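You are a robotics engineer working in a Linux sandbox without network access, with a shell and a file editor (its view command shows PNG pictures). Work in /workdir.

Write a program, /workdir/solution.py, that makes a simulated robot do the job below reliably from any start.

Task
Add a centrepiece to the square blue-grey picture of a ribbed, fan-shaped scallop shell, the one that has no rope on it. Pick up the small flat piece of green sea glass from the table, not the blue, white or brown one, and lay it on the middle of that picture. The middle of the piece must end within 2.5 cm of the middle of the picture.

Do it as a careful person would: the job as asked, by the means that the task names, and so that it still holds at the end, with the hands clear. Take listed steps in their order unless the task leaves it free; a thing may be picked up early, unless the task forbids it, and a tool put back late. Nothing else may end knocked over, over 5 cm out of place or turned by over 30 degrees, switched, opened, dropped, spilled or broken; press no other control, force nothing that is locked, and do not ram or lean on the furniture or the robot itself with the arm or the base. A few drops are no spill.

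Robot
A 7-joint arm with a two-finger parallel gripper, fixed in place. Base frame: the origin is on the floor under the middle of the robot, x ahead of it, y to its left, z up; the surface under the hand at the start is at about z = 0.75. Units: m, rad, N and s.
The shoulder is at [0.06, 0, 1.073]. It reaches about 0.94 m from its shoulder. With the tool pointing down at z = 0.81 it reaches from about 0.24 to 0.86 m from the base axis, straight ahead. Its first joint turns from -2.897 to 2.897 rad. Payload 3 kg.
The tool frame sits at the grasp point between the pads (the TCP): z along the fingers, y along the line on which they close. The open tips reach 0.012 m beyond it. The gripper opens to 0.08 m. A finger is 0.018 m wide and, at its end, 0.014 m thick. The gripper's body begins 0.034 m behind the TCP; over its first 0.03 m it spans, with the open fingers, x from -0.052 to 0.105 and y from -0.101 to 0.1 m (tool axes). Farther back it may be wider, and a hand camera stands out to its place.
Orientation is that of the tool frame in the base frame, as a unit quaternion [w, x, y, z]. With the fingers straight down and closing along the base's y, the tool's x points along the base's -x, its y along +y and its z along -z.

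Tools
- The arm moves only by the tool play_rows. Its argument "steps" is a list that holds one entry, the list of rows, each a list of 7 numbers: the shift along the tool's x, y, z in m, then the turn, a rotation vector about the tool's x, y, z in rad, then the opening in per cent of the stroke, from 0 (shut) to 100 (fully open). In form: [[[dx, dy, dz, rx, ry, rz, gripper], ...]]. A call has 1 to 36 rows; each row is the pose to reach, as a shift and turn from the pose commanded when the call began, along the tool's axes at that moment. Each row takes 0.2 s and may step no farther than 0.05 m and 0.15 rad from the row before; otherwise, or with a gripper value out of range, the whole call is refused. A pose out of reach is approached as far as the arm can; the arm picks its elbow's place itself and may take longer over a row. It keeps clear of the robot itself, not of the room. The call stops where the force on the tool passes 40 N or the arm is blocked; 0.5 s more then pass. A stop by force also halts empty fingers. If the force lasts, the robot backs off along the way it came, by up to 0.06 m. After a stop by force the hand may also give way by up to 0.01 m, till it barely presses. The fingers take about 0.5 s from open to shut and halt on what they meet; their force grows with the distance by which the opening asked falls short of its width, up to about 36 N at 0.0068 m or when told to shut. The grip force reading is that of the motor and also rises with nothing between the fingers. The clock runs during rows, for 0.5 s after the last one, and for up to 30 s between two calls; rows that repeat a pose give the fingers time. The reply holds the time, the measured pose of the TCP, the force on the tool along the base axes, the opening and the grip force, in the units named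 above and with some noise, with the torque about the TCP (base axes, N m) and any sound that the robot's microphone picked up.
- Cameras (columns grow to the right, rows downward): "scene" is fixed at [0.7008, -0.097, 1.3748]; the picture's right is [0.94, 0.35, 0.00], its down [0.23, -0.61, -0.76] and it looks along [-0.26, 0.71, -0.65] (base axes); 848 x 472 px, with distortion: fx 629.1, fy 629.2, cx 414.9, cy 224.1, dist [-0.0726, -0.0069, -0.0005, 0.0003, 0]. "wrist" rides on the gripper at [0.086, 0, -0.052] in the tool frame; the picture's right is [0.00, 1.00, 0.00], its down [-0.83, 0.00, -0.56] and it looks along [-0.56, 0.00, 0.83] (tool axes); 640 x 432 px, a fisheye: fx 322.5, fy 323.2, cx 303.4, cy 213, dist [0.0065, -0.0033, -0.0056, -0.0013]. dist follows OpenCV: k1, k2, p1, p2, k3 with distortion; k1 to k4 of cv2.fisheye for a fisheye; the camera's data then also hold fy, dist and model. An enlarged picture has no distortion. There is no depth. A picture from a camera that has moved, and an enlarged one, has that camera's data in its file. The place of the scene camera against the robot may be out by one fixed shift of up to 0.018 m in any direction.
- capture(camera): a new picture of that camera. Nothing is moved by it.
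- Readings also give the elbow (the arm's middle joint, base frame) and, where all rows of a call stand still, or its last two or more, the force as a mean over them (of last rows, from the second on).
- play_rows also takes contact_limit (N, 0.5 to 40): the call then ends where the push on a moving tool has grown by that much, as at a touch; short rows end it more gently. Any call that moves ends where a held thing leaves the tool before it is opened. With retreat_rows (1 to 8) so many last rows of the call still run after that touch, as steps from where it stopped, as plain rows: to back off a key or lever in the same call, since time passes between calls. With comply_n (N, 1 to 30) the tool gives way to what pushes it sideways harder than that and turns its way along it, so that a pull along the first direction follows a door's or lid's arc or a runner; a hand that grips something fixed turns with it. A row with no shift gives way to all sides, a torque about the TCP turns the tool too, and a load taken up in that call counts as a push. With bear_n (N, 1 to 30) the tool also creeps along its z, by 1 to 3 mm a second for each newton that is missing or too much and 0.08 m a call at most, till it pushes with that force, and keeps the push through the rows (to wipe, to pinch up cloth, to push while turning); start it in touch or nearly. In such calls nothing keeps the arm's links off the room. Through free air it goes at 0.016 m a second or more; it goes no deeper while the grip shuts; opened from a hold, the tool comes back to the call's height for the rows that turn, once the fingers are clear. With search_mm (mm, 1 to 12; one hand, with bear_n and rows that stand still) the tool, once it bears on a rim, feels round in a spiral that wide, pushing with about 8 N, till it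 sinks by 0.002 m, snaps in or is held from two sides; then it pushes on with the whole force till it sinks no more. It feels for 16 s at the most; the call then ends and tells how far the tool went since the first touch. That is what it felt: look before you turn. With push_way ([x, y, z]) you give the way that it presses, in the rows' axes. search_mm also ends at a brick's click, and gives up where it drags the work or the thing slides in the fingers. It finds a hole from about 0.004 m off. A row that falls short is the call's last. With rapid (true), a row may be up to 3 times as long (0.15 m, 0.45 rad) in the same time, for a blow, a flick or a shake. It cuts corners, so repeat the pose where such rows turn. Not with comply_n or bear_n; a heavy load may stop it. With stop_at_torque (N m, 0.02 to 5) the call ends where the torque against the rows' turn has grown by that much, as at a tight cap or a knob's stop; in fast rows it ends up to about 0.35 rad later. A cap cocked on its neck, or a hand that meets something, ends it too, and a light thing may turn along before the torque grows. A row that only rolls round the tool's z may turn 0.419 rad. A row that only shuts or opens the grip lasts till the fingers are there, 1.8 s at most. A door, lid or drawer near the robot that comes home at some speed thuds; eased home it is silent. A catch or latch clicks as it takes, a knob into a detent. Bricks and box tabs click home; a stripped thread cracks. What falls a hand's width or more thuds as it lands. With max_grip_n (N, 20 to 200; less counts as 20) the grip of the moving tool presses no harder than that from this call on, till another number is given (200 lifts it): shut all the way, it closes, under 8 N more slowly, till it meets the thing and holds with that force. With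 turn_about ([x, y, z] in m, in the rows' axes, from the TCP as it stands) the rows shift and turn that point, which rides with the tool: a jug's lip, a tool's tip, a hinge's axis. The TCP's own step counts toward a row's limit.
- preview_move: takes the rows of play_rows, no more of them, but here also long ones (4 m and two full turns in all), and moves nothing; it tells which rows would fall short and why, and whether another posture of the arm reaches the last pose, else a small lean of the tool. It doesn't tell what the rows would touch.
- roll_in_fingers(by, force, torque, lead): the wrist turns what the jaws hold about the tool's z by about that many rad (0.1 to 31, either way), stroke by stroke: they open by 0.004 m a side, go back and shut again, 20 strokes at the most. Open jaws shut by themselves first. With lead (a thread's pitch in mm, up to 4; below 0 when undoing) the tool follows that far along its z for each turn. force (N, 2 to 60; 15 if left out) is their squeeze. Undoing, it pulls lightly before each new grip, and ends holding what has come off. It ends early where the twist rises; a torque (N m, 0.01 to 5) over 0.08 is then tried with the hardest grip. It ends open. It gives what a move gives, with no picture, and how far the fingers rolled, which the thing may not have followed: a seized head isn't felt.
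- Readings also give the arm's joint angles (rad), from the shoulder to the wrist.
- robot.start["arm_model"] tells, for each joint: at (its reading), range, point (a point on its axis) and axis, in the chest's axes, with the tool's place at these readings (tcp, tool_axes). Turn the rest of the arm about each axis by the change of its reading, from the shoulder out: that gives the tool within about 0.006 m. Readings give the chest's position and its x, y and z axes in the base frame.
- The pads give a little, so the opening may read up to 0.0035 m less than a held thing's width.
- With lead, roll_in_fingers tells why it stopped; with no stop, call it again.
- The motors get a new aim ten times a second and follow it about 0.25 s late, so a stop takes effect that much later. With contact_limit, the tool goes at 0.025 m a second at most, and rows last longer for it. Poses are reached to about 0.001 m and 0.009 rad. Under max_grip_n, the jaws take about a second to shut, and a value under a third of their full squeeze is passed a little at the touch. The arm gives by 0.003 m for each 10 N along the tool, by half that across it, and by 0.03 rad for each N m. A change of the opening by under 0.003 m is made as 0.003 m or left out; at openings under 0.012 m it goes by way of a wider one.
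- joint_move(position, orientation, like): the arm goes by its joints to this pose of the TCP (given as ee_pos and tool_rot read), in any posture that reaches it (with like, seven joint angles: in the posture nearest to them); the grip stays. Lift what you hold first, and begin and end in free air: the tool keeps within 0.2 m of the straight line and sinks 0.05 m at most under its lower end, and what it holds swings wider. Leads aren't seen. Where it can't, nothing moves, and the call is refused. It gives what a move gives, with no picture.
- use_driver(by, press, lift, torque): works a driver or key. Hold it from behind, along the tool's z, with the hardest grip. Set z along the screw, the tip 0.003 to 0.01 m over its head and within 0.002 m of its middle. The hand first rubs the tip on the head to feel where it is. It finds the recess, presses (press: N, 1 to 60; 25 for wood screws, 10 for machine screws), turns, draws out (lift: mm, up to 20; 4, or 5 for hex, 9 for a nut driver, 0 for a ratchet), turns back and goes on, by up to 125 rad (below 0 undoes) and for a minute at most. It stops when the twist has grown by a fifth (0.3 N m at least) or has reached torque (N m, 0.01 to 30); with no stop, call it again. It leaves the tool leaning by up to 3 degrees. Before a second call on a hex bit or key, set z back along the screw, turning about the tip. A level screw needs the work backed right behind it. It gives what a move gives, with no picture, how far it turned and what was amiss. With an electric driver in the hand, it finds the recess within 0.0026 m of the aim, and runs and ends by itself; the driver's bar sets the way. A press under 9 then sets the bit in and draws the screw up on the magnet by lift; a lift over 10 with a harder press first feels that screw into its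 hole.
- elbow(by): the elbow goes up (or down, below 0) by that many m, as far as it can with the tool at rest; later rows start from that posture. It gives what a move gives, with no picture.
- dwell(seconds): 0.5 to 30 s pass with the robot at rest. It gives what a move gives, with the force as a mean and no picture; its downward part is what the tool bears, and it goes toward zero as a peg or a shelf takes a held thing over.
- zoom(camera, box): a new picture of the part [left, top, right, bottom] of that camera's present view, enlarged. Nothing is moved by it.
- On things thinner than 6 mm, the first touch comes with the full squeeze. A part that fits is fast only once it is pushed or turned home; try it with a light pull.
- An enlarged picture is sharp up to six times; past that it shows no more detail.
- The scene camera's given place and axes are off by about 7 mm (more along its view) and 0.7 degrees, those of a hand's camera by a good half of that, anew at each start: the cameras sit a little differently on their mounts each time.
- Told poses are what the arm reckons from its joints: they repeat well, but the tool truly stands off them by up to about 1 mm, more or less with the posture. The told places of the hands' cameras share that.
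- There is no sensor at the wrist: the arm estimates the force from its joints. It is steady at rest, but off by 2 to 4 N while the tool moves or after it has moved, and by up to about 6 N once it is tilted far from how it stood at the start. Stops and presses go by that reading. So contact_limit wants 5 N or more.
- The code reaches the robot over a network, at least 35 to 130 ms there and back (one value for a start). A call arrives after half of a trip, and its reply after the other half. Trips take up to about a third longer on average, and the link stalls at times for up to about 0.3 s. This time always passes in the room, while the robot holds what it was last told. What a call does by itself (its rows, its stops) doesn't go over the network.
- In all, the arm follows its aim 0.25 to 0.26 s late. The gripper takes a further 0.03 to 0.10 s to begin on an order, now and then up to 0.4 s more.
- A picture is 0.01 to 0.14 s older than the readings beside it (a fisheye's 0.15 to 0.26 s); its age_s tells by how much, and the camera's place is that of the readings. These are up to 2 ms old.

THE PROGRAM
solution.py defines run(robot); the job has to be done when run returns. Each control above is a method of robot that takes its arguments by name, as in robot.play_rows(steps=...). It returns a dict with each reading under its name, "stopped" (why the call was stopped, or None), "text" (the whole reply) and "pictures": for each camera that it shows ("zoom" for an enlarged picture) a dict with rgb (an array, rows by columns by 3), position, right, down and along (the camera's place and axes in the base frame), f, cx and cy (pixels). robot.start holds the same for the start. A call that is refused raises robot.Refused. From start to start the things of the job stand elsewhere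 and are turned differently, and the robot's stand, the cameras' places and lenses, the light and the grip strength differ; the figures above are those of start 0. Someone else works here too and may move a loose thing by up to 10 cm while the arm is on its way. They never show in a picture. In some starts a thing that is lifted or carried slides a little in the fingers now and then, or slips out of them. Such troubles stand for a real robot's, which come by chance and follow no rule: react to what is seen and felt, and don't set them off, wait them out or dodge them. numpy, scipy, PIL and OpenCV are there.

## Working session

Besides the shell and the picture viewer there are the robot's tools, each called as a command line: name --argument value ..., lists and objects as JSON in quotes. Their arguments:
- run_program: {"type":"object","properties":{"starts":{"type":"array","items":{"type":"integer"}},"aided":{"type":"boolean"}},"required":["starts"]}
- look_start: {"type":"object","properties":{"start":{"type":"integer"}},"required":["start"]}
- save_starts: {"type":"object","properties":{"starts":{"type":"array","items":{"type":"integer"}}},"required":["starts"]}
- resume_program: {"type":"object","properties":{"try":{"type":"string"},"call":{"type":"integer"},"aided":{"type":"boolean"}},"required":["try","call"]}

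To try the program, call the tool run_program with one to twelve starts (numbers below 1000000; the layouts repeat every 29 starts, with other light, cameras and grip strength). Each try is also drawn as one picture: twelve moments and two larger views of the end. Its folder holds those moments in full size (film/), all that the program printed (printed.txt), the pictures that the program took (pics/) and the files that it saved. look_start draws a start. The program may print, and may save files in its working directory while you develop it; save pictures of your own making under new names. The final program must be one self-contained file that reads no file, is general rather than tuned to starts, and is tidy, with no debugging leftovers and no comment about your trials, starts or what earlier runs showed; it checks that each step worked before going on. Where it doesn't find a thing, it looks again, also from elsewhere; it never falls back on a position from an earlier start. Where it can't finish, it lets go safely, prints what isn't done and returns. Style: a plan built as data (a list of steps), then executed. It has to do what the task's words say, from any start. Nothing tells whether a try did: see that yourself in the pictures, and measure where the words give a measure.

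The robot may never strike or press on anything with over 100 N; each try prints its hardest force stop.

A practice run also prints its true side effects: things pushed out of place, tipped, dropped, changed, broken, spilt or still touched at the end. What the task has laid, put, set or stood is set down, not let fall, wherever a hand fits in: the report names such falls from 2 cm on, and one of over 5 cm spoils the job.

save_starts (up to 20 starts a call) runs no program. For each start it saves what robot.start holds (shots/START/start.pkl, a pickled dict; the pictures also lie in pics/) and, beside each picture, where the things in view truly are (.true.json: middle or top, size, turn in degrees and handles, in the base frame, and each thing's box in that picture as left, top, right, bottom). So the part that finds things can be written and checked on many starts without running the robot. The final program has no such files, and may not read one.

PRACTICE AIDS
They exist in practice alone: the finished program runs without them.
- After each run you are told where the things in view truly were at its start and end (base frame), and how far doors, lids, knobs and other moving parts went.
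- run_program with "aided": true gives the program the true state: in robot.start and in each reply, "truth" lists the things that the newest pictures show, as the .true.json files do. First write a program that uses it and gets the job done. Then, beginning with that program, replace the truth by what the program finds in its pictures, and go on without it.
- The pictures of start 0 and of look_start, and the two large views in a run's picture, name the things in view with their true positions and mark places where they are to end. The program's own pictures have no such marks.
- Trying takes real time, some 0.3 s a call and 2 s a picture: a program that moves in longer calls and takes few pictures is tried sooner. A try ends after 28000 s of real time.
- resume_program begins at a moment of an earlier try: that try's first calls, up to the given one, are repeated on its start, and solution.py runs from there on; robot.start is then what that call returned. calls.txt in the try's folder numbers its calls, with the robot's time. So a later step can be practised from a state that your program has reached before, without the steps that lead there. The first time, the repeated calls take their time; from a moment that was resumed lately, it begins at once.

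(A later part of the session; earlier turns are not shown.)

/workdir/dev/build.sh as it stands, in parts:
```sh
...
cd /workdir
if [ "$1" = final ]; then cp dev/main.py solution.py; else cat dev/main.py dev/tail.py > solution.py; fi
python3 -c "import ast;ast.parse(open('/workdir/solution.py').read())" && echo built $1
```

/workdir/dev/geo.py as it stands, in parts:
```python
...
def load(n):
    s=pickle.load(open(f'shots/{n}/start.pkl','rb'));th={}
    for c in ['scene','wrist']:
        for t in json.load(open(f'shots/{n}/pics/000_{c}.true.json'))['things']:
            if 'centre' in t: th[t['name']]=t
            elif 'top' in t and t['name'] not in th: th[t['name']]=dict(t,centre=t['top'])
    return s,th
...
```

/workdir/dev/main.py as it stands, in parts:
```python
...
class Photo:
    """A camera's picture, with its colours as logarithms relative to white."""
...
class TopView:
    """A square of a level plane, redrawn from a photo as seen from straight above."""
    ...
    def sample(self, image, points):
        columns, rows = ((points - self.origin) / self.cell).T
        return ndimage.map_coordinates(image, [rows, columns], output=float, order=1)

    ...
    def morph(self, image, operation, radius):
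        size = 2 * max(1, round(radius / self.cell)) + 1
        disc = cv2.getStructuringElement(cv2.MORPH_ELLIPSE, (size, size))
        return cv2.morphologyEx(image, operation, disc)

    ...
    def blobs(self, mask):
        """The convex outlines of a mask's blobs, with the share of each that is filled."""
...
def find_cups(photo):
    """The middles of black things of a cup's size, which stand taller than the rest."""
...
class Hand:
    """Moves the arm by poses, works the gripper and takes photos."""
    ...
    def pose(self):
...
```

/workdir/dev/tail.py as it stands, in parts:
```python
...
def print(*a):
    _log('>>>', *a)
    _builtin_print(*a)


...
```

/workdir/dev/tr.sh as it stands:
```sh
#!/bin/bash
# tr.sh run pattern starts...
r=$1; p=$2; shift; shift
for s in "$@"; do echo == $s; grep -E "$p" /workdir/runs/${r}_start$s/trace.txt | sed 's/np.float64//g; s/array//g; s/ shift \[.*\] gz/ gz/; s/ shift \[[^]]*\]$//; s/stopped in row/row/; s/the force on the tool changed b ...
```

run_program --starts '[38,40,41,42,43,34,4,10]'

```text
start 38: the program ran to its end; ended at 57 s after 34 calls; force stops 0; side effects: none; picture: runs/009_start38/film.png
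truly, at the start (base frame, m): green sea glass middle [0.383, 0.53, 0.753], turned -78.0 degrees; scallop canvas top [0.612, 0.384, 0.767], turned -180.0 degrees; nautilus picture middle [0.221, 0.459, 0.761], turned -177.0 degrees; rope knot middle [0.227, 0.559, 0.78], turned 180.0 degrees; hanging rope middle [0.288, 0.572, 0.772]; hanging rope middle [0.179, 0.603, 0.76]; blue sea glass middle [0.431, 0.5, 0.753], turned 180.0 degrees; sand dollar middle [0.285, 0.75, 0.754], turned 180.0 degrees; auger shell middle [0.402, 0.734, 0.757], turned -160.0 degrees; brown sea glass middle [0.064, 0.726, 0.753], turned -39.0 degrees; dried starfish middle [0.207, 0.794, 0.755], turned -170.0 degrees; scallop canvas middle [0.612, 0.384, 0.761], turned -180.0 degrees; whelk shell middle [0.348, 0.801, 0.762], turned 155.0 degrees
truly, at the end (base frame, m): green sea glass middle [0.611, 0.382, 0.772], turned -102.0 degrees; scallop canvas top [0.612, 0.384, 0.767], turned -180.0 degrees; scallop canvas middle [0.612, 0.384, 0.761], turned -180.0 degrees; black cup middle [0.632, 0.566, 0.772], turned 180.0 degrees; blue sea glass middle [0.431, 0.5, 0.753], turned 180.0 degrees; paper plate middle [0.831, 0.548, 0.758], turned 180.0 degrees; teaspoon middle [0.685, 0.735, 0.757], turned -30.0 degrees; hanging rope middle [0.288, 0.572, 0.772]; white scallop shell middle [0.505, 0.76, 0.756], turned 150.0 degrees; pink scallop shell middle [0.58, 0.774, 0.756], turned -165.0 degrees; black brush middle [0.752, 0.755, 0.755], turned -41.0 degrees; bamboo skewer middle [1.0, 0.429, 0.762], turned -124.0 degrees; nautilus picture middle [0.221, 0.459, 0.761], turned -177.0 degrees; auger shell middle [0.402, 0.734, 0.757], turned -160.0 degrees; rope knot middle [0.227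, 0.559, 0.78], turned 180.0 degrees; crushed glass jar middle [1.008, 0.583, 0.809], turned -172.0 degrees
Done: the green sea glass lies 0.1 cm from the middle of the scallop picture.

start 40: the program ran to its end; ended at 56 s after 34 calls; force stops 0; side effects: none; picture: runs/009_start40/film.png
truly, at the start (base frame, m): green sea glass middle [0.434, 0.45, 0.753], turned -177.0 degrees; scallop canvas top [0.612, 0.385, 0.767], turned -180.0 degrees
truly, at the end (base frame, m): green sea glass middle [0.61, 0.385, 0.772], turned 166.0 degrees; scallop canvas top [0.612, 0.385, 0.767], turned -180.0 degrees; scallop canvas middle [0.612, 0.385, 0.761], turned -180.0 degrees; black cup middle [0.632, 0.567, 0.772], turned -180.0 degrees; blue sea glass middle [0.431, 0.5, 0.753], turned -180.0 degrees; paper plate middle [0.831, 0.548, 0.758], turned -180.0 degrees; teaspoon middle [0.685, 0.735, 0.757], turned -30.0 degrees; hanging rope middle [0.288, 0.572, 0.772]; bamboo skewer middle [1.0, 0.43, 0.762], turned -124.0 degrees; black brush middle [0.752, 0.755, 0.755], turned -41.0 degrees; pink scallop shell middle [0.58, 0.775, 0.756], turned -165.0 degrees; white scallop shell middle [0.505, 0.76, 0.756], turned 150.0 degrees; nautilus picture middle [0.221, 0.459, 0.761], turned -177.0 degrees; crushed glass jar lid middle [1.007, 0.583, 0.865], turned -172.0 degrees; auger shell middle [0.402, 0.734, 0.757], turned -160.0 degrees; crushed glass jar middle [1.007, 0.583, 0.809], turned -172.0 degrees
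Done: the green sea glass lies 0.0 cm from the middle of the scallop picture.

start 41: the program ran to its end; ended at 73 s after 47 calls; force stops 0; side effects: none; picture: runs/009_start41/film.png
truly, at the start (base frame, m): green sea glass middle [0.45, 0.612, 0.753], turned 92.0 degrees; scallop canvas top [0.612, 0.384, 0.767], turned -180.0 degrees; scallop canvas middle [0.612, 0.384, 0.761], turned -180.0 degrees; blue sea glass middle [0.431, 0.5, 0.753], turned 180.0 degrees; nautilus picture middle [0.221, 0.459, 0.761], turned -177.0 degrees
truly, at the end (base frame, m): green sea glass middle [0.614, 0.385, 0.772], turned 72.0 degrees; scallop canvas top [0.612, 0.384, 0.767], turned -180.0 degrees; scallop canvas middle [0.612, 0.384, 0.761], turned -180.0 degrees; black cup middle [0.632, 0.566, 0.772], turned 180.0 degrees; blue sea glass middle [0.431, 0.5, 0.753], turned 180.0 degrees; paper plate middle [0.831, 0.548, 0.758], turned 180.0 degrees; teaspoon middle [0.685, 0.735, 0.757], turned -30.0 degrees; hanging rope middle [0.288, 0.572, 0.772]; white scallop shell middle [0.505, 0.76, 0.756], turned 150.0 degrees; pink scallop shell middle [0.58, 0.774, 0.756], turned -165.0 degrees; black brush middle [0.752, 0.755, 0.755], turned -41.0 degrees; bamboo skewer middle [1.0, 0.429, 0.762], turned -124.0 degrees; nautilus picture middle [0.221, 0.459, 0.761], turned -177.0 degrees; auger shell middle [0.402, 0.734, 0.757], turned -160.0 degrees; crushed glass jar lid middle [1.008, 0.583, 0.865], turned -172.0 degrees; crushed glass jar middle [1.008, 0.583, 0.809], turned -172.0 degrees
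line up: the glass no longer lies where it was measured
Done: the green sea glass lies 0.1 cm from the middle of the scallop picture.

start 42: the program ran to its end; ended at 55 s after 34 calls; force stops 0; side effects: none; picture: runs/009_start42/film.png
truly, at the start (base frame, m): green sea glass middle [0.313, 0.256, 0.753], turned -153.0 degrees; scallop canvas top [0.612, 0.384, 0.767], turned -180.0 degrees; blue sea glass middle [0.431, 0.5, 0.753], turned 180.0 degrees; scallop canvas middle [0.612, 0.384, 0.761], turned -180.0 degrees; nautilus picture middle [0.221, 0.459, 0.761], turned -177.0 degrees; hanging rope middle [0.288, 0.572, 0.772]; rope knot middle [0.227, 0.559, 0.78], turned 180.0 degrees; black cup middle [0.632, 0.566, 0.772], turned 180.0 degrees; hanging rope middle [0.179, 0.603, 0.76]; auger shell middle [0.402, 0.734, 0.757], turned -160.0 degrees; white scallop shell middle [0.505, 0.76, 0.756], turned 150.0 degrees
truly, at the end (base frame, m): green sea glass middle [0.609, 0.384, 0.772], turned -168.0 degrees; scallop canvas top [0.612, 0.384, 0.767], turned -180.0 degrees; scallop canvas middle [0.612, 0.384, 0.761], turned -180.0 degrees; black cup middle [0.632, 0.566, 0.772], turned 180.0 degrees; blue sea glass middle [0.431, 0.5, 0.753], turned 180.0 degrees; paper plate middle [0.831, 0.548, 0.758], turned 180.0 degrees; teaspoon middle [0.685, 0.735, 0.757], turned -30.0 degrees; hanging rope middle [0.288, 0.572, 0.772]; bamboo skewer middle [1.0, 0.429, 0.762], turned -124.0 degrees; black brush middle [0.752, 0.755, 0.755], turned -41.0 degrees; pink scallop shell middle [0.58, 0.774, 0.756], turned -165.0 degrees; white scallop shell middle [0.505, 0.76, 0.756], turned 150.0 degrees; nautilus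 picture middle [0.221, 0.459, 0.761], turned -177.0 degrees; auger shell middle [0.402, 0.734, 0.757], turned -160.0 degrees; crushed glass jar lid middle [1.008, 0.583, 0.865], turned -172.0 degrees; crushed glass jar middle [1.008, 0.583, 0.809], turned -172.0 degrees
Done: the green sea glass lies 0.2 cm from the middle of the scallop picture.

start 43: the program ran to its end; ended at 76 s after 47 calls; force stops 0; side effects: none; picture: runs/009_start43/film.png
truly, at the start (base frame, m): green sea glass middle [0.529, 0.614, 0.753], turned 21.0 degrees; scallop canvas top [0.662, 0.434, 0.767], turned -180.0 degrees; nautilus picture middle [0.271, 0.509, 0.761], turned -177.0 degrees; rope knot middle [0.277, 0.609, 0.78], turned 180.0 degrees; hanging rope middle [0.229, 0.653, 0.76]; hanging rope middle [0.338, 0.622, 0.772]; brown sea glass middle [0.114, 0.776, 0.753], turned -39.0 degrees; white sea glass middle [0.179, 0.864, 0.753], turned -86.0 degrees; dried starfish middle [0.257, 0.844, 0.755], turned -170.0 degrees; sand dollar middle [0.335, 0.8, 0.754], turned 180.0 degrees; blue sea glass middle [0.481, 0.55, 0.753], turned 180.0 degrees; ocean-wash canvas middle [-0.018, 0.885, 0.758], turned 180.0 degrees
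truly, at the end (base frame, m): green sea glass middle [0.66, 0.428, 0.772], turned 8.0 degrees; scallop canvas top [0.663, 0.431, 0.767], turned -179.0 degrees; scallop canvas middle [0.663, 0.431, 0.761], turned -179.0 degrees; black cup middle [0.682, 0.616, 0.772], turned 180.0 degrees; blue sea glass middle [0.481, 0.55, 0.753], turned 180.0 degrees; paper plate middle [0.881, 0.598, 0.758], turned 180.0 degrees; teaspoon middle [0.735, 0.785, 0.757], turned -30.0 degrees; hanging rope middle [0.338, 0.622, 0.772]; white scallop shell middle [0.555, 0.81, 0.756], turned 150.0 degrees; pink scallop shell middle [0.63, 0.824, 0.756], turned -165.0 degrees; black brush middle [0.802, 0.805, 0.755], turned -41.0 degrees; nautilus picture middle [0.271, 0.509, 0.761], turned -177.0 degrees; bamboo skewer middle [1.05, 0.479, 0.762], turned -124.0 degrees; auger shell middle [0.453, 0.784, 0.757], turned -160.0 degrees; rope knot middle [0.277, 0.609, 0.78], turned 180.0 degrees
line up: the glass no longer lies where it was measured
Done: the green sea glass lies 0.5 cm from the middle of the scallop picture.

start 34: the program ran to its end; ended at 58 s after 34 calls; force stops 0; side effects: none; picture: runs/009_start34/film.png
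truly, at the start (base frame, m): green sea glass middle [0.42, 0.599, 0.753], turned 155.0 degrees; scallop canvas top [0.612, 0.435, 0.767], turned -180.0 degrees; rope knot middle [0.227, 0.609, 0.78], turned 180.0 degrees; nautilus picture middle [0.221, 0.509, 0.761], turned -177.0 degrees; hanging rope middle [0.179, 0.653, 0.76]; hanging rope middle [0.288, 0.622, 0.772]; brown sea glass middle [0.064, 0.776, 0.753], turned -39.0 degrees; white sea glass middle [0.129, 0.864, 0.753], turned -86.0 degrees; dried starfish middle [0.207, 0.844, 0.755], turned -170.0 degrees; sand dollar middle [0.285, 0.8, 0.754], turned -180.0 degrees; blue sea glass middle [0.431, 0.55, 0.753], turned -180.0 degrees
truly, at the end (base frame, m): green sea glass middle [0.61, 0.438, 0.772], turned 135.0 degrees; scallop canvas top [0.612, 0.435, 0.767], turned -180.0 degrees; scallop canvas middle [0.612, 0.435, 0.761], turned -180.0 degrees; black cup middle [0.632, 0.617, 0.772], turned -180.0 degrees; blue sea glass middle [0.431, 0.55, 0.753], turned -180.0 degrees; paper plate middle [0.831, 0.598, 0.758], turned -180.0 degrees; teaspoon middle [0.685, 0.785, 0.757], turned -30.0 degrees; hanging rope middle [0.288, 0.622, 0.772]; bamboo skewer middle [1.0, 0.48, 0.762], turned -124.0 degrees; black brush middle [0.752, 0.805, 0.755], turned -41.0 degrees; pink scallop shell middle [0.58, 0.825, 0.756], turned -165.0 degrees; white scallop shell middle [0.505, 0.81, 0.756], turned 150.0 degrees; nautilus picture middle [0.221, 0.509, 0.761], turned -177.0 degrees; auger shell middle [0.402, 0.784, 0.757], turned -160.0 degrees; crushed glass jar lid middle [1.007, 0.633, 0.865], turned -172.0 degrees; crushed glass jar middle [1.007, 0.633, 0.809], turned -172.0 degrees
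Done: the green sea glass lies 0.3 cm from the middle of the scallop picture.

start 4: the program ran to its end; ended at 58 s after 34 calls; force stops 0; side effects: none; picture: runs/009_start4/film.png
truly, at the start (base frame, m): green sea glass middle [0.211, 0.266, 0.753], turned -121.0 degrees; scallop canvas top [0.562, 0.384, 0.767], turned -180.0 degrees; scallop canvas middle [0.562, 0.384, 0.761], turned -180.0 degrees
truly, at the end (base frame, m): green sea glass middle [0.56, 0.383, 0.772], turned -143.0 degrees; scallop canvas top [0.562, 0.384, 0.767], turned -180.0 degrees; scallop canvas middle [0.562, 0.384, 0.761], turned -180.0 degrees; black cup middle [0.582, 0.566, 0.772], turned 180.0 degrees; blue sea glass middle [0.381, 0.5, 0.753], turned 180.0 degrees; paper plate middle [0.781, 0.548, 0.758], turned 180.0 degrees; teaspoon middle [0.635, 0.735, 0.757], turned -30.0 degrees; white scallop shell middle [0.455, 0.76, 0.756], turned 150.0 degrees; pink scallop shell middle [0.53, 0.774, 0.756], turned -165.0 degrees; black brush middle [0.702, 0.755, 0.755], turned -41.0 degrees; nautilus picture middle [0.171, 0.459, 0.761], turned -177.0 degrees; bamboo skewer middle [0.95, 0.429, 0.762], turned -124.0 degrees; crushed glass jar lid middle [0.958, 0.583, 0.865], turned -172.0 degrees
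Done: the green sea glass lies 0.2 cm from the middle of the scallop picture.

start 10: the program ran to its end; ended at 79 s after 47 calls; force stops 0; side effects: none; picture: runs/009_start10/film.png
truly, at the start (base frame, m): green sea glass middle [0.357, 0.273, 0.753], turned -14.0 degrees; scallop canvas top [0.662, 0.384, 0.767], turned -180.0 degrees; scallop canvas middle [0.662, 0.384, 0.761], turned -180.0 degrees; blue sea glass middle [0.481, 0.5, 0.753], turned 180.0 degrees; nautilus picture middle [0.271, 0.459, 0.761], turned -177.0 degrees
truly, at the end (base frame, m): green sea glass middle [0.663, 0.383, 0.772], turned 4.0 degrees; scallop canvas top [0.662, 0.384, 0.767], turned -180.0 degrees; scallop canvas middle [0.662, 0.384, 0.761], turned -180.0 degrees; black cup middle [0.682, 0.566, 0.772], turned 180.0 degrees; blue sea glass middle [0.481, 0.5, 0.753], turned 180.0 degrees; paper plate middle [0.881, 0.548, 0.758], turned 180.0 degrees; teaspoon middle [0.735, 0.735, 0.757], turned -30.0 degrees; hanging rope middle [0.338, 0.572, 0.772]; bamboo skewer middle [1.05, 0.429, 0.762], turned -124.0 degrees; black brush middle [0.802, 0.755, 0.755], turned -41.0 degrees; pink scallop shell middle [0.63, 0.774, 0.756], turned -165.0 degrees; white scallop shell middle [0.555, 0.76, 0.756], turned 150.0 degrees; nautilus picture middle [0.271, 0.459, 0.761], turned -177.0 degrees; crushed glass jar lid middle [1.058, 0.583, 0.865], turned -172.0 degrees; auger shell middle [0.452, 0.734, 0.757], turned -160.0 degrees; crushed glass jar middle [1.058, 0.583, 0.809], turned -172.0 degrees
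line up: the glass no longer lies where it was measured
Done: the green sea glass lies 0.1 cm from the middle of the scallop picture.
```

```bash
cd /workdir && dev/tr.sh 009 'play|grasp|>>>|glass:|line up|grip|set down|carry' 41 43 10
```

```text
== 41
[10.7s cpu 0.2] find the glass: pose [ 0.6135  0.3902  0.9096  2.1177  0.0025 -0.0037] open 0.0799 pic [0.6126 0.3837] glass [0.4516 0.5897]
[17.7s cpu 0.3] measure the glass: pose [0.4507 0.6105 0.8894 0.503  0.0039 0.001 ] open 0.0799 pic [0.6126 0.3837] glass [0.4506 0.6106] gz 0.7530 misfit 0.13 cups [[0.642, 0.57]]
   grasp twist, lean, aside, opening [1.04   0.     0.     0.0328]
[24.4s cpu 0.2] line up: pose [ 0.451   0.6102  0.7995  2.0388  0.0017 -0.001 ] open 0.0327 pic [0.6126 0.3837] glass [0.4023 0.5891]
>>> line up: the glass no longer lies where it was measured
[31.4s cpu 0.2] find the glass: pose [0.4027 0.589  0.9511 1.0472 0.     0.    ] open 0.0799 pic [0.6126 0.3837] glass [0.3938 0.5843]
[37.4s cpu 0.3] measure the glass: pose [0.3943 0.5839 0.8895 2.1472 0.0037 0.0026] open 0.0799 pic [0.6126 0.3837] glass [0.394  0.5845] gz 0.7530 misfit 0.14 cups [[0.642, 0.57], [0.633, 0.566]]
   grasp twist, lean, aside, opening [0.96   0.     0.     0.0326]
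[41.5s cpu 0.2] line up: pose [ 0.3938  0.5845  0.7998  2.0083 -0.004   0.0049] open 0.0327 pic [0.6126 0.3837] glass [0.3938 0.5851]
   play 8 {'contact_limit': 6} -> None z 0.7724 F [ 0.  -0.5 -0.1]
   play 8 {'contact_limit': 6} -> None z 0.7653 F [-0.2 -0.7 -1. ]
   play 15 {'contact_limit': 6} -> row 9: touch z 0.7626 F [-1.  -1.1 -0.6]
[49.9s cpu 0.0] grip: pose [ 0.3941  0.5848  0.7626  2.0155 -0.0072 -0.0002] open 0.0182 pic [0.6126 0.3837] glass [0.3938 0.5851]
[54.7s cpu 0.0] carry: pose [ 0.6127  0.3829  0.801   1.5736 -0.0057  0.0056] open 0.0182 pic [0.6126 0.3837] glass [0.6127 0.3829]
   play 4 {'contact_limit': 6} -> None z 0.7917 F [-0.6  0.7  0.5]
   play 7 {'contact_limit': 6} -> None z 0.7849 F [-0.2 -1.2 -0.1]
   play 15 {'contact_limit': 6} -> row 10: touch z 0.7826 F [1.  0.8 0.9]
[64.7s cpu 0.4] set down: pose [ 0.6137  0.3844  0.7828  1.5736 -0.0042  0.0042] open 0.0320 pic [0.6133 0.3843] glass [0.6127 0.3841]
>>> Done: the green sea glass lies 0.1 cm from the middle of the scallop picture.
== 43
[12.1s cpu 0.1] find the glass: pose [ 0.6626  0.4362  0.9104  2.1293 -0.001  -0.0017] open 0.0800 pic [0.6621 0.434 ] glass [0.5208 0.6316]
[18.5s cpu 0.3] measure the glass: pose [ 0.5253  0.6152  0.8896  0.425   0.0008 -0.0039] open 0.0800 pic [0.6621 0.434 ] glass [0.5266 0.6147] gz 0.7530 misfit 0.15 cups [[0.686, 0.62]]
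   grasp twist, lean, aside, opening [-0.16    0.      0.      0.0322]
[23.9s cpu 0.2] line up: pose [ 0.5265  0.6148  0.8     0.7625 -0.0033  0.003 ] open 0.0320 pic [0.6621 0.434 ] glass [0.5266 0.6147]
>>> line up: the glass no longer lies where it was measured
[29.0s cpu 0.3] find the glass: pose [ 0.5264  0.6147  0.9501  0.9228 -0.0009  0.0018] open 0.0800 pic [0.6621 0.434 ] glass [0.5329 0.6931]
[34.8s cpu 0.3] measure the glass: pose [0.5333 0.6946 0.891  2.0763 0.134  0.1957] open 0.0800 pic [0.6621 0.434 ] glass [0.5329 0.6946] gz 0.7530 misfit 0.13 cups [[0.686, 0.62], [0.69, 0.618]]
   grasp twist, lean, aside, opening [ 2.96   -0.35    0.      0.0322]
[42.4s cpu 0.2] line up: pose [0.5332 0.6948 0.8021 3.9298 0.2464 0.2505] open 0.0320 pic [0.6621 0.434 ] glass [0.5327 0.6931]
   play 8 {'contact_limit': 6} -> None z 0.7746 F [ 0.9 -1.8 -0.4]
   play 8 {'contact_limit': 6} -> None z 0.7672 F [-0.2 -1.1 -0.2]
   play 15 {'contact_limit': 6} -> row 10: touch z 0.7654 F [-0.8 -0.6 -0.5]
[50.8s cpu 0.0] grip: pose [0.5336 0.6947 0.7656 3.938  0.2442 0.2488] open 0.0180 pic [0.6621 0.434 ] glass [0.5327 0.6931]
[55.3s cpu 0.0] carry: pose [0.66   0.4314 0.7995 3.5921 0.3131 0.146 ] open 0.0180 pic [0.6621 0.434 ] glass [0.66   0.4314]
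   play 3 {'contact_limit': 6} -> None z 0.7941 F [-0.4 -0.8  0.8]
   play 7 {'contact_limit': 6} -> None z 0.7877 F [-0.6 -2.1  0.9]
   play 15 {'contact_limit': 6} -> row 14: touch z 0.7841 F [-0.7 -2.1  1. ]
[65.1s cpu 0.4] set down: pose [0.6586 0.4323 0.7842 3.5921 0.3135 0.144 ] open 0.0320 pic [0.6615 0.4332] glass [0.6589 0.4322]
>>> Done: the green sea glass lies 0.5 cm from the middle of the scallop picture.
== 10
[10.4s cpu 0.1] find the glass: pose [ 0.6585  0.3812  0.9101  2.0683 -0.001  -0.0017] open 0.0801 pic [0.6623 0.3841] glass [0.3716 0.2679]
[17.4s cpu 0.3] measure the glass: pose [ 0.3566  0.2746  0.8903  0.2487 -0.0015 -0.0042] open 0.0801 pic [0.6623 0.3841] glass [0.3561 0.2735] gz 0.7530 misfit 0.28 cups [[0.686, 0.332], [0.705, 0.32
   grasp twist, lean, aside, opening [ 1.76   -0.      0.      0.0359]
[25.0s cpu 0.2] line up: pose [ 0.3553  0.274   0.8003  2.5006  0.0019 -0.0006] open 0.0359 pic [0.6623 0.3841] glass [0.3561 0.2735]
>>> line up: the glass no longer lies where it was measured
[33.0s cpu 0.3] find the glass: pose [0.3567 0.2732 0.95   0.7473 0.0037 0.0015] open 0.0801 pic [0.6623 0.3841] glass [0.3243 0.3248]
[38.8s cpu 0.3] measure the glass: pose [0.3233 0.3261 0.8897 1.9911 0.0022 0.0034] open 0.0801 pic [0.6623 0.3841] glass [0.3243 0.3256] gz 0.7530 misfit 0.19 cups [[0.686, 0.332], [0.705, 0.329]]
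   grasp twist, lean, aside, opening [-0.08    0.      0.      0.0322]
[44.6s cpu 0.2] line up: pose [0.3248 0.3257 0.8004 0.81   0.     0.    ] open 0.0326 pic [0.6623 0.3841] glass [0.3254 0.3269]
   play 9 {'contact_limit': 6} -> None z 0.7718 F [-1.4  0.8 -0.4]
   play 7 {'contact_limit': 6} -> None z 0.7652 F [-0.5  0.   1. ]
   play 15 {'contact_limit': 6} -> row 8: touch z 0.7623 F [-1.2 -1.   0.2]
[52.8s cpu 0.0] grip: pose [0.3247 0.3268 0.7623 0.803  0.0018 0.0008] open 0.0180 pic [0.6623 0.3841] glass [0.3254 0.3269]
[58.3s cpu 0.0] carry: pose [0.662  0.3845 0.8244 0.4846 0.0015 0.0024] open 0.0180 pic [0.6623 0.3841] glass [0.662  0.3845]
   play 10 {'contact_limit': 6} -> None z 0.7916 F [-0.1 -0.1 -1.6]
   play 8 {'contact_limit': 6} -> None z 0.7847 F [-0.3 -0.8 -0.8]
   play 16 {'contact_limit': 6} -> row 10: touch z 0.7821 F [-1.7  0.2 -0.5]
[69.5s cpu 0.3] set down: pose [0.6628 0.3847 0.7822 0.4846 0.0015 0.0024] open 0.0320 pic [0.6622 0.385 ] glass [0.6625 0.3855]
>>> Done: the green sea glass lies 0.1 cm from the middle of the scallop picture.
```

View /workdir/runs/009_start43/film.png

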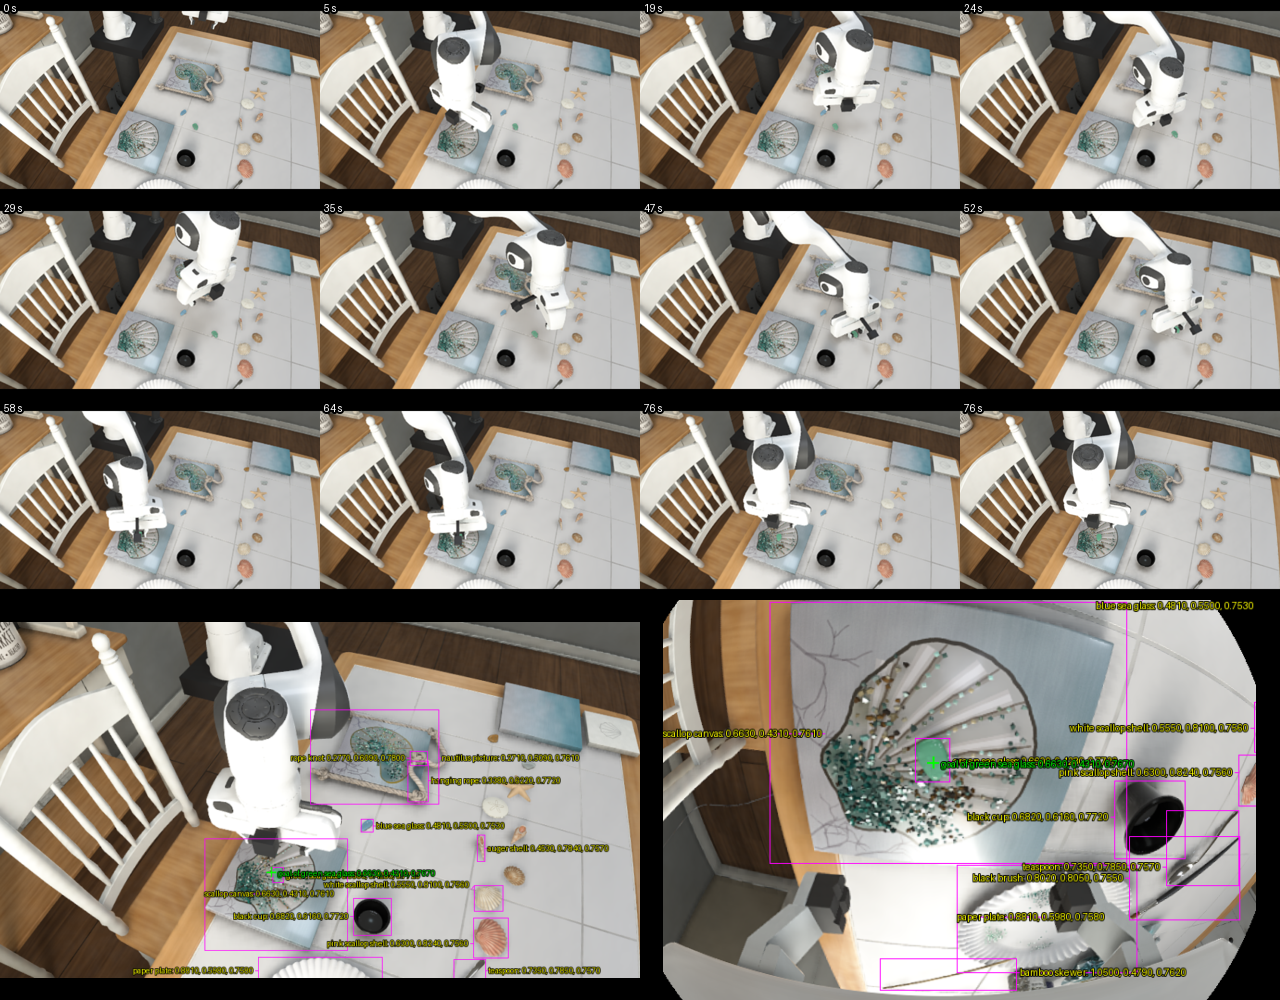

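```bash
cd /workdir && cat dev/geo.py dev/sheet.py; cat runs/009_start10/pics/005_wrist.json | head -50; ls runs/009_start10/pics | head -40
```

```text
import numpy as np,cv2,pickle,json
def project(pic,P):
    P=np.asarray(P,float)-pic['position']
    x,y,z=P@np.asarray(pic['right']),P@np.asarray(pic['down']),P@np.asarray(pic['along'])
    k=pic.get('dist');model=pic.get('model')
    if model=='fisheye':
        r=np.hypot(x,y)+1e-12;t=np.arctan2(r,z);t2=t*t
        d=t*(1+t2*(k[0]+t2*(k[1]+t2*(k[2]+t2*k[3]))))
        a,b=d*x/r,d*y/r;ok=t<1.1
    else:
        zz=np.maximum(z,1e-3);a,b=x/zz,y/zz;r2=a*a+b*b;ok=(z>0.02)&(r2<1.5)
        if k is not None:
            g=1+r2*(k[0]+r2*(k[1]+r2*k[4]))
            a,b=a*g+2*k[2]*a*b+k[3]*(r2+2*a*a),b*g+k[2]*(r2+2*b*b)+2*k[3]*a*b
    return pic['f']*a+pic['cx'],pic.get('fy',pic['f'])*b+pic['cy'],ok
def top(pic,c,half,z,res):
    n=int(round(2*half/res));g=(np.arange(n)-(n-1)/2)*res
    X,Y=np.meshgrid(c[0]+g,c[1]-g)
    u,v,ok=project(pic,np.dstack([X,Y,np.full_like(X,z)]))
    u[~ok]=-10
    return cv2.remap(np.asarray(pic['rgb']),u.astype(np.float32),v.astype(np.float32),cv2.INTER_LINEAR)
def load(n):
    s=pickle.load(open(f'shots/{n}/start.pkl','rb'));th={}
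    for c in ['scene','wrist']:
        for t in json.load(open(f'shots/{n}/pics/000_{c}.true.json'))['things']:
            if 'centre' in t: th[t['name']]=t
            elif 'top' in t and t['name'] not in th: th[t['name']]=dict(t,centre=t['top'])
    return s,th
import glob
def logs(pat='runs/003_*'):
    out={}
    for d in sorted(glob.glob(pat),key=lambda d:int(d.split('start')[1])):
        out[int(d.split('start')[1])]=pickle.load(open(d+'/log.pkl','rb'))
    return out
def truth(r):
    th={}
    for t in r['truth']:
        if 'centre' in t: th[t['name']]=t
        elif 'top' in t and t['name'] not in th: th[t['name']]=dict(t,centre=t['top'])
    return th
def dataset():
    D=[]
    for n in sorted(int(p.split('/')[1]) for p in glob.glob('shots/*/start.pkl')):
        s,th=load(n)
        for c in ['scene','wrist']: D.append((f'{n}:{c}',s['pictures'][c],th,s))
    for n,L in logs().items():
        th={}
        for t,r in L:
            if r['pictures']: th={**th,**truth(r)}
            if t=='start':continue
            for c,p in r['pictures'].items(): D.append((f'{n}:{t}',p,th,r['state']))
    return D
def photo(S,p,st):
    class R: start=st
    h=S.Hand(R)
    if st['finger_force']>10: h.opening=0
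    return S.Photo(p,h if p.get('model')=='fisheye' else None)
import pickle,sys,cv2,numpy as np
def sheet(ims,cols,path,w=None):
    if w: ims=[cv2.resize(i,(w,int(i.shape[0]*w/i.shape[1])),interpolation=cv2.INTER_AREA) for i in ims]
    H=max(i.shape[0] for i in ims);W=max(i.shape[1] for i in ims)
    rows=(len(ims)+cols-1)//cols
    o=np.zeros((rows*H,cols*W,3),np.uint8)
    for k,i in enumerate(ims):
        o[k//cols*H:k//cols*H+i.shape[0],k%cols*W:k%cols*W+i.shape[1]]=i
    cv2.imwrite(path,o[...,::-1])
if __name__=='__main__':
    for cam in ['scene','wrist']:
        for g in range(0,20,6):
            ims=[]
            for n in range(g,min(g+6,20)):
                s=pickle.load(open(f'shots/{n}/start.pkl','rb'))
                im=np.array(s['pictures'][cam]['rgb']).copy()
                cv2.putText(im,str(n),(10,30),0,1,(255,0,0),2)
                ims.append(im)
            sheet(ims,2 if cam=='scene' else 3,f'dev/{cam}_{g}.png')
{"position": [0.6033, 0.3196, 0.9624], "right": [-0.77, 0.6381, 0.0012], "down": [0.5283, 0.6365, 0.5619], "along": [0.3578, 0.4333, -0.8272], "f": 322.5, "cx": 303.4, "cy": 213.0, "fy": 323.2, "dist": [0.0065, -0.0033, -0.0056, -0.0013], "model": "fisheye", "age_s": 0.229}000_scene.json
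000_scene.png
000_wrist.json
000_wrist.png
002_wrist.json
002_wrist.png
005_wrist.json
005_wrist.png
007_wrist.json
007_wrist.png
010_wrist.json
010_wrist.png
012_wrist.json
012_wrist.png
018_wrist.json
018_wrist.png
024_wrist.json
024_wrist.png
026_wrist.json
026_wrist.png
029_wrist.json
029_wrist.png
034_wrist.json
034_wrist.png
039_wrist.json
039_wrist.png
045_wrist.json
045_wrist.png
055_wrist.json
055_wrist.png
058_wrist.json
058_wrist.png
```

```bash
cd /workdir && cat >> dev/geo.py <<'EOF'
from scipy.spatial.transform import Rotation as _R
def run_pic(path):
    p=json.load(open(path[:-4]+'.json'));p['rgb']=cv2.imread(path)[...,::-1].copy();return p
def run_photo(S,path,opening=0.08,holding=False,shift=None):
    p=run_pic(path)
    if p.get('model')!='fisheye': return S.Photo(p)
    C=np.array([p['right'],p['down'],p['along']]).T
    Ct=np.array([[0,1,0],[-0.829,0,-0.559],[-0.559,0,0.829]]).T
    R=_R.from_matrix(C@np.linalg.inv(Ct));x,y,z,w=R.as_quat()
    st=dict(ee_pos=np.array(p['position'])-R.apply([0.086,0,-0.052]),tool_rot=[w,x,y,z],opening=opening,finger_force=0)
    class Rb: start=st
    h=S.Hand(Rb)
    if holding: h.opening=0
    if shift is not None: h.camera_shift=np.array(shift)
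    ph=S.Photo(p,h);ph.hand=h
    return ph
EOF
cat > dev/ev_cups.py <<'EOF'
import sys,glob,re;sys.path.insert(0,'dev')
import main as S,geo,numpy as np,cv2
from collections import Counter
rows=[]
for d in sorted(glob.glob('runs/00[789]_*')):
    t=open(d+('/trace.txt' if '007' not in d else '/printed.txt')).read()
    pic=np.array([float(x) for x in re.findall(r'check: .* pic \[([^\]]*)\]',t)[-1].split()])
    cup=pic+(0.02,0.182)
    for f in sorted(glob.glob(d+'/pics/*_wrist.png')):
        ph=geo.run_photo(S,f)
        if ph.hand.pose[2]<0.87: continue
        view = S.TopView(ph, ph.position, 0.4, S.CUP_Z - 0.01, 0.002)
        black = (view.colours.max(axis=2) < -1.1) & (view.colours[..., 0] - view.colours[..., 2] < 0.3)
        mask = view.morph(black.astype(np.uint8), cv2.MORPH_CLOSE, 0.004)
        for middle, outline, filled in view.blobs(view.morph(mask, cv2.MORPH_OPEN, 0.012)):
            whole = view.sample(view.shown, middle + 1.2 * outline).min() > 0.5
            if whole and 0.018 < np.hypot(*outline.T).max() < 0.06:
                ins=middle+np.concatenate([s*outline for s in (0.2,0.45,0.7)])
                col=[np.median(view.sample(view.colours[...,k],ins)) for k in range(3)]
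                print(f[5:-10],'T' if np.linalg.norm(middle-cup)<0.04 else 'F',np.round(middle-cup,3),'r %.3f fill %.2f'%(np.hypot(*outline.T).max(),filled),np.round(col,2), 'dist %.2f'%np.linalg.norm(middle-ph.position[:2]))
EOF
python3 dev/ev_cups.py | sort -k2,2 | awk '{print}' | cut -c1-130
```

```text
007_start0/pics/039 F [-0.091 -0.006] r 0.045 fill 0.90 [-1.17 -1.2  -1.19] dist 0.28
008_start1/pics/000 F [-0.037 -0.025] r 0.027 fill 0.94 [-1.51 -1.53 -1.55] dist 0.39
008_start1/pics/036 F [-0.098 -0.066] r 0.024 fill 0.97 [-1.46 -1.5  -1.57] dist 0.22
008_start1/pics/039 F [ 0.09  -0.095] r 0.024 fill 0.97 [-1.22 -1.23 -1.25] dist 0.22
008_start1/pics/039 F [ 0.113 -0.204] r 0.021 fill 0.97 [-1.2  -1.24 -1.27] dist 0.22
008_start11/pics/036 F [ 0.157 -0.229] r 0.024 fill 0.95 [-1.12 -1.11 -1.11] dist 0.26
008_start11/pics/039 F [-0.1   -0.028] r 0.039 fill 0.95 [-1.43 -1.43 -1.43] dist 0.26
008_start12/pics/005 F [ 0.003 -0.233] r 0.020 fill 0.96 [-1.35 -0.98 -1.06] dist 0.08
008_start12/pics/036 F [ 0.01  -0.233] r 0.020 fill 0.95 [-1.26 -0.98 -1.05] dist 0.04
008_start12/pics/036 F [-0.098 -0.044] r 0.027 fill 0.96 [-1.41 -1.46 -1.51] dist 0.24
008_start12/pics/039 F [ 0.132 -0.208] r 0.019 fill 0.95 [-1.1  -1.1  -1.12] dist 0.24
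008_start13/pics/036 F [ 0.143 -0.106] r 0.036 fill 0.96 [-1.23 -1.23 -1.25] dist 0.26
008_start13/pics/036 F [ 0.16  -0.228] r 0.037 fill 0.95 [-1.25 -1.26 -1.3 ] dist 0.27
008_start13/pics/039 F [ 0.018 -0.227] r 0.025 fill 0.97 [-1.32 -0.97 -1.05] dist 0.04
008_start13/pics/039 F [-0.089 -0.017] r 0.038 fill 0.96 [-1.55 -1.59 -1.64] dist 0.26
008_start14/pics/005 F [ 0.007 -0.235] r 0.025 fill 0.97 [-1.56 -1.16 -1.19] dist 0.08
008_start14/pics/036 F [ 0.12  -0.115] r 0.029 fill 0.96 [-1.25 -1.23 -1.22] dist 0.24
008_start14/pics/036 F [ 0.138 -0.226] r 0.023 fill 0.97 [-1.3  -1.28 -1.28] dist 0.25
008_start14/pics/039 F [ 0.015 -0.231] r 0.025 fill 0.94 [-1.49 -1.02 -1.1 ] dist 0.04
008_start14/pics/039 F [-0.081 -0.042] r 0.027 fill 0.96 [-1.57 -1.58 -1.58] dist 0.24
008_start9/pics/036 F [-0.123  0.005] r 0.051 fill 0.96 [-1.46 -1.52 -1.6 ] dist 0.30
008_start9/pics/036 F [0.277 0.09 ] r 0.019 fill 0.97 [-1.47 -1.44 -1.47] dist 0.46
009_start10/pics/005 F [ 0.004 -0.234] r 0.027 fill 0.95 [-1.44 -1.06 -1.14] dist 0.08
009_start10/pics/007 F [ 0.022 -0.237] r 0.030 fill 0.93 [-1.41 -1.06 -1.12] dist 0.02
009_start10/pics/055 F [ 0.136 -0.1  ] r 0.037 fill 0.96 [-1.12 -1.12 -1.12] dist 0.26
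009_start10/pics/055 F [ 0.146 -0.235] r 0.039 fill 0.93 [-1.15 -1.16 -1.18] dist 0.26
009_start10/pics/058 F [ 0.022 -0.232] r 0.026 fill 0.96 [-1.47 -1.07 -1.15] dist 0.04
009_start10/pics/058 F [-0.093 -0.029] r 0.040 fill 0.96 [-1.57 -1.61 -1.65] dist 0.26
009_start34/pics/008 F [ 0.02  -0.233] r 0.025 fill 0.94 [-1.42 -1.03 -1.08] dist 0.03
009_start34/pics/039 F [ 0.104 -0.112] r 0.024 fill 0.97 [-1.12 -1.13 -1.14] dist 0.22
009_start34/pics/041 F [ 0.016 -0.235] r 0.025 fill 0.96 [-1.28 -0.95 -1.  ] dist 0.03
009_start34/pics/041 F [-0.086 -0.054] r 0.026 fill 0.97 [-1.48 -1.49 -1.52] dist 0.23
009_start38/pics/038 F [-0.096 -0.045] r 0.033 fill 0.95 [-1.44 -1.47 -1.5 ] dist 0.24
009_start4/pics/039 F [-0.106 -0.071] r 0.019 fill 0.97 [-1.25 -1.3  -1.35] dist 0.22
009_start4/pics/041 F [ 0.085 -0.093] r 0.022 fill 0.96 [-1.2 -1.2 -1.2] dist 0.22
009_start4/pics/041 F [ 0.107 -0.199] r 0.019 fill 0.97 [-1.19 -1.21 -1.21] dist 0.22
009_start40/pics/007 F [ 0.014 -0.23 ] r 0.020 fill 0.94 [-1.59 -1.08 -1.12] dist 0.02
009_start40/pics/041 F [ 0.013 -0.226] r 0.022 fill 0.94 [-1.51 -0.98 -1.01] dist 0.04
009_start40/pics/041 F [0.017 0.086] r 0.032 fill 0.95 [-1.48 -1.48 -1.51] dist 0.35
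009_start41/pics/000 F [-0.045 -0.672] r 0.043 fill 0.91 [-1.11 -1.14 -1.21] dist 0.36
009_start42/pics/000 F [-0.078 -0.541] r 0.023 fill 0.85 [-1.26 -1.3  -1.4 ] dist 0.41
009_start42/pics/005 F [ 0.011 -0.239] r 0.027 fill 0.95 [-1.37 -0.99 -1.02] dist 0.09
009_start42/pics/039 F [ 0.005 -0.238] r 0.025 fill 0.95 [-1.27 -0.9  -0.95] dist 0.12
009_start42/pics/039 F [ 0.187 -0.091] r 0.059 fill 0.91 [-1.39 -1.41 -1.41] dist 0.31
009_start42/pics/042 F [ 0.018 -0.232] r 0.029 fill 0.96 [-1.37 -0.97 -1.02] dist 0.04
009_start42/pics/042 F [-0.104  0.025] r 0.058 fill 0.95 [-1.42 -1.43 -1.43] dist 0.31
009_start42/pics/042 F [0.285 0.093] r 0.018 fill 0.97 [-1.39 -1.34 -1.36] dist 0.46
009_start43/pics/056 F [-0.101 -0.061] r 0.025 fill 0.96 [-1.42 -1.47 -1.54] dist 0.22
009_start43/pics/058 F [ 0.092 -0.102] r 0.021 fill 0.97 [-1.2  -1.21 -1.23] dist 0.22
007_start0/pics/002 T [0.01  0.013] r 0.035 fill 0.99 [-2.94 -2.96 -2.92] dist 0.20
007_start0/pics/036 T [0.008 0.018] r 0.042 fill 0.97 [-2.71 -2.73 -2.73] dist 0.23
008_start1/pics/002 T [-0.001 -0.002] r 0.030 fill 0.94 [-2.99 -3.28 -3.32] dist 0.22
008_start1/pics/036 T [-0.    -0.018] r 0.057 fill 0.94 [-1.49 -1.51 -1.57] dist 0.25
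008_start1/pics/039 T [ 0.001 -0.009] r 0.031 fill 0.88 [-2.7  -2.94 -3.05] dist 0.21
008_start11/pics/002 T [0.006 0.016] r 0.035 fill 0.98 [-3.34 -3.39 -3.29] dist 0.21
008_start11/pics/036 T [0.005 0.016] r 0.042 fill 0.97 [-2.83 -2.95 -2.82] dist 0.23
008_start12/pics/003 T [0.007 0.007] r 0.033 fill 0.98 [-3.46 -3.38 -3.42] dist 0.18
008_start12/pics/036 T [ 0.001 -0.006] r 0.060 fill 0.88 [-1.48 -1.5  -1.56] dist 0.26
008_start12/pics/039 T [0.007 0.011] r 0.039 fill 0.98 [-2.78 -2.84 -2.94] dist 0.22
008_start13/pics/036 T [0.01  0.007] r 0.040 fill 0.97 [-2.94 -2.89 -3.04] dist 0.23
008_start14/pics/002 T [0.006 0.001] r 0.035 fill 0.98 [-3.41 -3.35 -3.05] dist 0.20
008_start14/pics/036 T [0.006 0.002] r 0.040 fill 0.97 [-3.07 -3.07 -2.82] dist 0.22
008_start14/pics/039 T [ 0.013 -0.007] r 0.058 fill 0.94 [-1.62 -1.62 -1.64] dist 0.26
009_start10/pics/055 T [0.004 0.017] r 0.044 fill 0.97 [-2.99 -3.03 -3.11] dist 0.23
009_start34/pics/003 T [-0.     0.003] r 0.033 fill 0.99 [-3.25 -3.37 -3.28] dist 0.18
009_start34/pics/039 T [0.001 0.002] r 0.038 fill 0.98 [-2.84 -2.91 -3.03] dist 0.22
009_start38/pics/002 T [0.001 0.009] r 0.033 fill 0.99 [-3.03 -3.02 -2.83] dist 0.20
009_start38/pics/041 T [0.003 0.01 ] r 0.036 fill 0.98 [-2.84 -2.87 -2.67] dist 0.22
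009_start4/pics/002 T [-0.002  0.006] r 0.033 fill 0.98 [-2.63 -2.67 -2.67] dist 0.22
009_start4/pics/039 T [-0.007 -0.016] r 0.055 fill 0.89 [-1.32 -1.32 -1.34] dist 0.25
009_start4/pics/041 T [-0.001  0.006] r 0.034 fill 0.98 [-3.09 -3.13 -3.18] dist 0.22
009_start40/pics/002 T [0.017 0.02 ] r 0.036 fill 0.99 [-3.17 -3.08 -2.97] dist 0.23
009_start40/pics/038 T [0.014 0.024] r 0.042 fill 0.98 [-2.74 -2.71 -2.65] dist 0.25
009_start40/pics/041 T [-0.012  0.008] r 0.020 fill 0.97 [-2.66 -2.63 -2.46] dist 0.27
009_start41/pics/002 T [0.008 0.005] r 0.032 fill 0.98 [-2.96 -2.96 -2.75] dist 0.21
009_start41/pics/024 T [-0.003  0.007] r 0.039 fill 0.98 [-2.74 -2.71 -2.58] dist 0.28
009_start41/pics/055 T [-0.004 -0.013] r 0.054 fill 0.88 [-1.21 -1.22 -1.24] dist 0.25
009_start41/pics/058 T [0.006 0.008] r 0.032 fill 0.99 [-2.45 -2.47 -2.41] dist 0.22
009_start42/pics/002 T [0.008 0.015] r 0.036 fill 0.98 [-3.3  -3.35 -3.35] dist 0.18
009_start42/pics/039 T [0.011 0.018] r 0.052 fill 0.95 [-3.04 -3.09 -3.1 ] dist 0.24
009_start43/pics/003 T [0.001 0.006] r 0.032 fill 0.98 [-3.48 -3.46 -3.44] dist 0.19
009_start43/pics/024 T [-0.001  0.004] r 0.033 fill 0.98 [-3.1  -3.13 -3.12] dist 0.22
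009_start43/pics/056 T [-0.005 -0.014] r 0.058 fill 0.93 [-1.45 -1.48 -1.55] dist 0.25
009_start43/pics/058 T [0.001 0.006] r 0.037 fill 0.98 [-2.92 -2.92 -2.99] dist 0.22
```

```bash
cd /workdir && python3 - <<'EOF'
s=open('dev/main.py').read()
old='''    black = (view.colours.max(axis=2) < -1.1) & (view.colours[..., 0] - view.colours[..., 2] < 0.3)
    mask = view.morph(black.astype(np.uint8), cv2.MORPH_CLOSE, 0.004)
'''
new='''    black = (view.colours.max(axis=2) < -1.8).astype(np.uint8)
    mask = view.morph(black, cv2.MORPH_CLOSE, 0.004)
'''
assert old in s
open('dev/main.py','w').write(s.replace(old,new))
EOF
cat > dev/ev_cups.py <<'EOF'
import sys,glob,re;sys.path.insert(0,'dev')
import main as S,geo,numpy as np,cv2
for d in sorted(glob.glob('runs/00[789]_*')):
    t=open(d+('/trace.txt' if '007' not in d else '/printed.txt')).read()
    pic=np.array([float(x) for x in re.findall(r'check: .* pic \[([^\]]*)\]',t)[-1].split()])
    cup=pic+(0.02,0.182);out=[]
    for f in sorted(glob.glob(d+'/pics/*_wrist.png')):
        ph=geo.run_photo(S,f)
        if ph.hand.pose[2]<0.87: continue
        for c in S.find_cups(ph): out.append(f[-13:-10]+str(np.round(c-cup,3)))
    print(d,*out)
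EOF
python3 dev/ev_cups.py
```

```text
runs/007_start0 002[0.015 0.018] 036[0.01  0.022] 039[0.008 0.026]
runs/008_start1 010[0.002 0.004] 039[-0.002  0.008]
runs/008_start11 002[0.01 0.02] 007[-0.128 -0.335] 012[0.01  0.017] 036[0.004 0.018] 039[-0.008  0.019]
runs/008_start12 003[0.011 0.014] 039[0.009 0.016]
runs/008_start13 036[0.012 0.012] 039[-0.006  0.024]
runs/008_start14 002[0.01  0.007] 036[0.009 0.007] 039[-0.005  0.011]
runs/008_start9 002[0.019 0.023] 039[0.016 0.026]
runs/009_start10 055[0.006 0.024] 058[-0.004  0.021]
runs/009_start34 003[0.004 0.01 ] 039[0.004 0.007]
runs/009_start38 002[0.005 0.015] 012[0.024 0.006] 041[0.005 0.013]
runs/009_start4 002[0.002 0.011] 041[0.001 0.01 ]
runs/009_start40 002[0.021 0.024] 012[0.027 0.022] 038[0.015 0.026]
runs/009_start41 002[0.012 0.01 ] 024[0.004 0.009] 058[0.008 0.011]
runs/009_start42 002[0.013 0.021] 010[-0.019 -0.031] 039[0.014 0.026] 042[0.007 0.037]
runs/009_start43 003[0.006 0.012] 024[0.006 0.007] 058[0.003 0.011]
```

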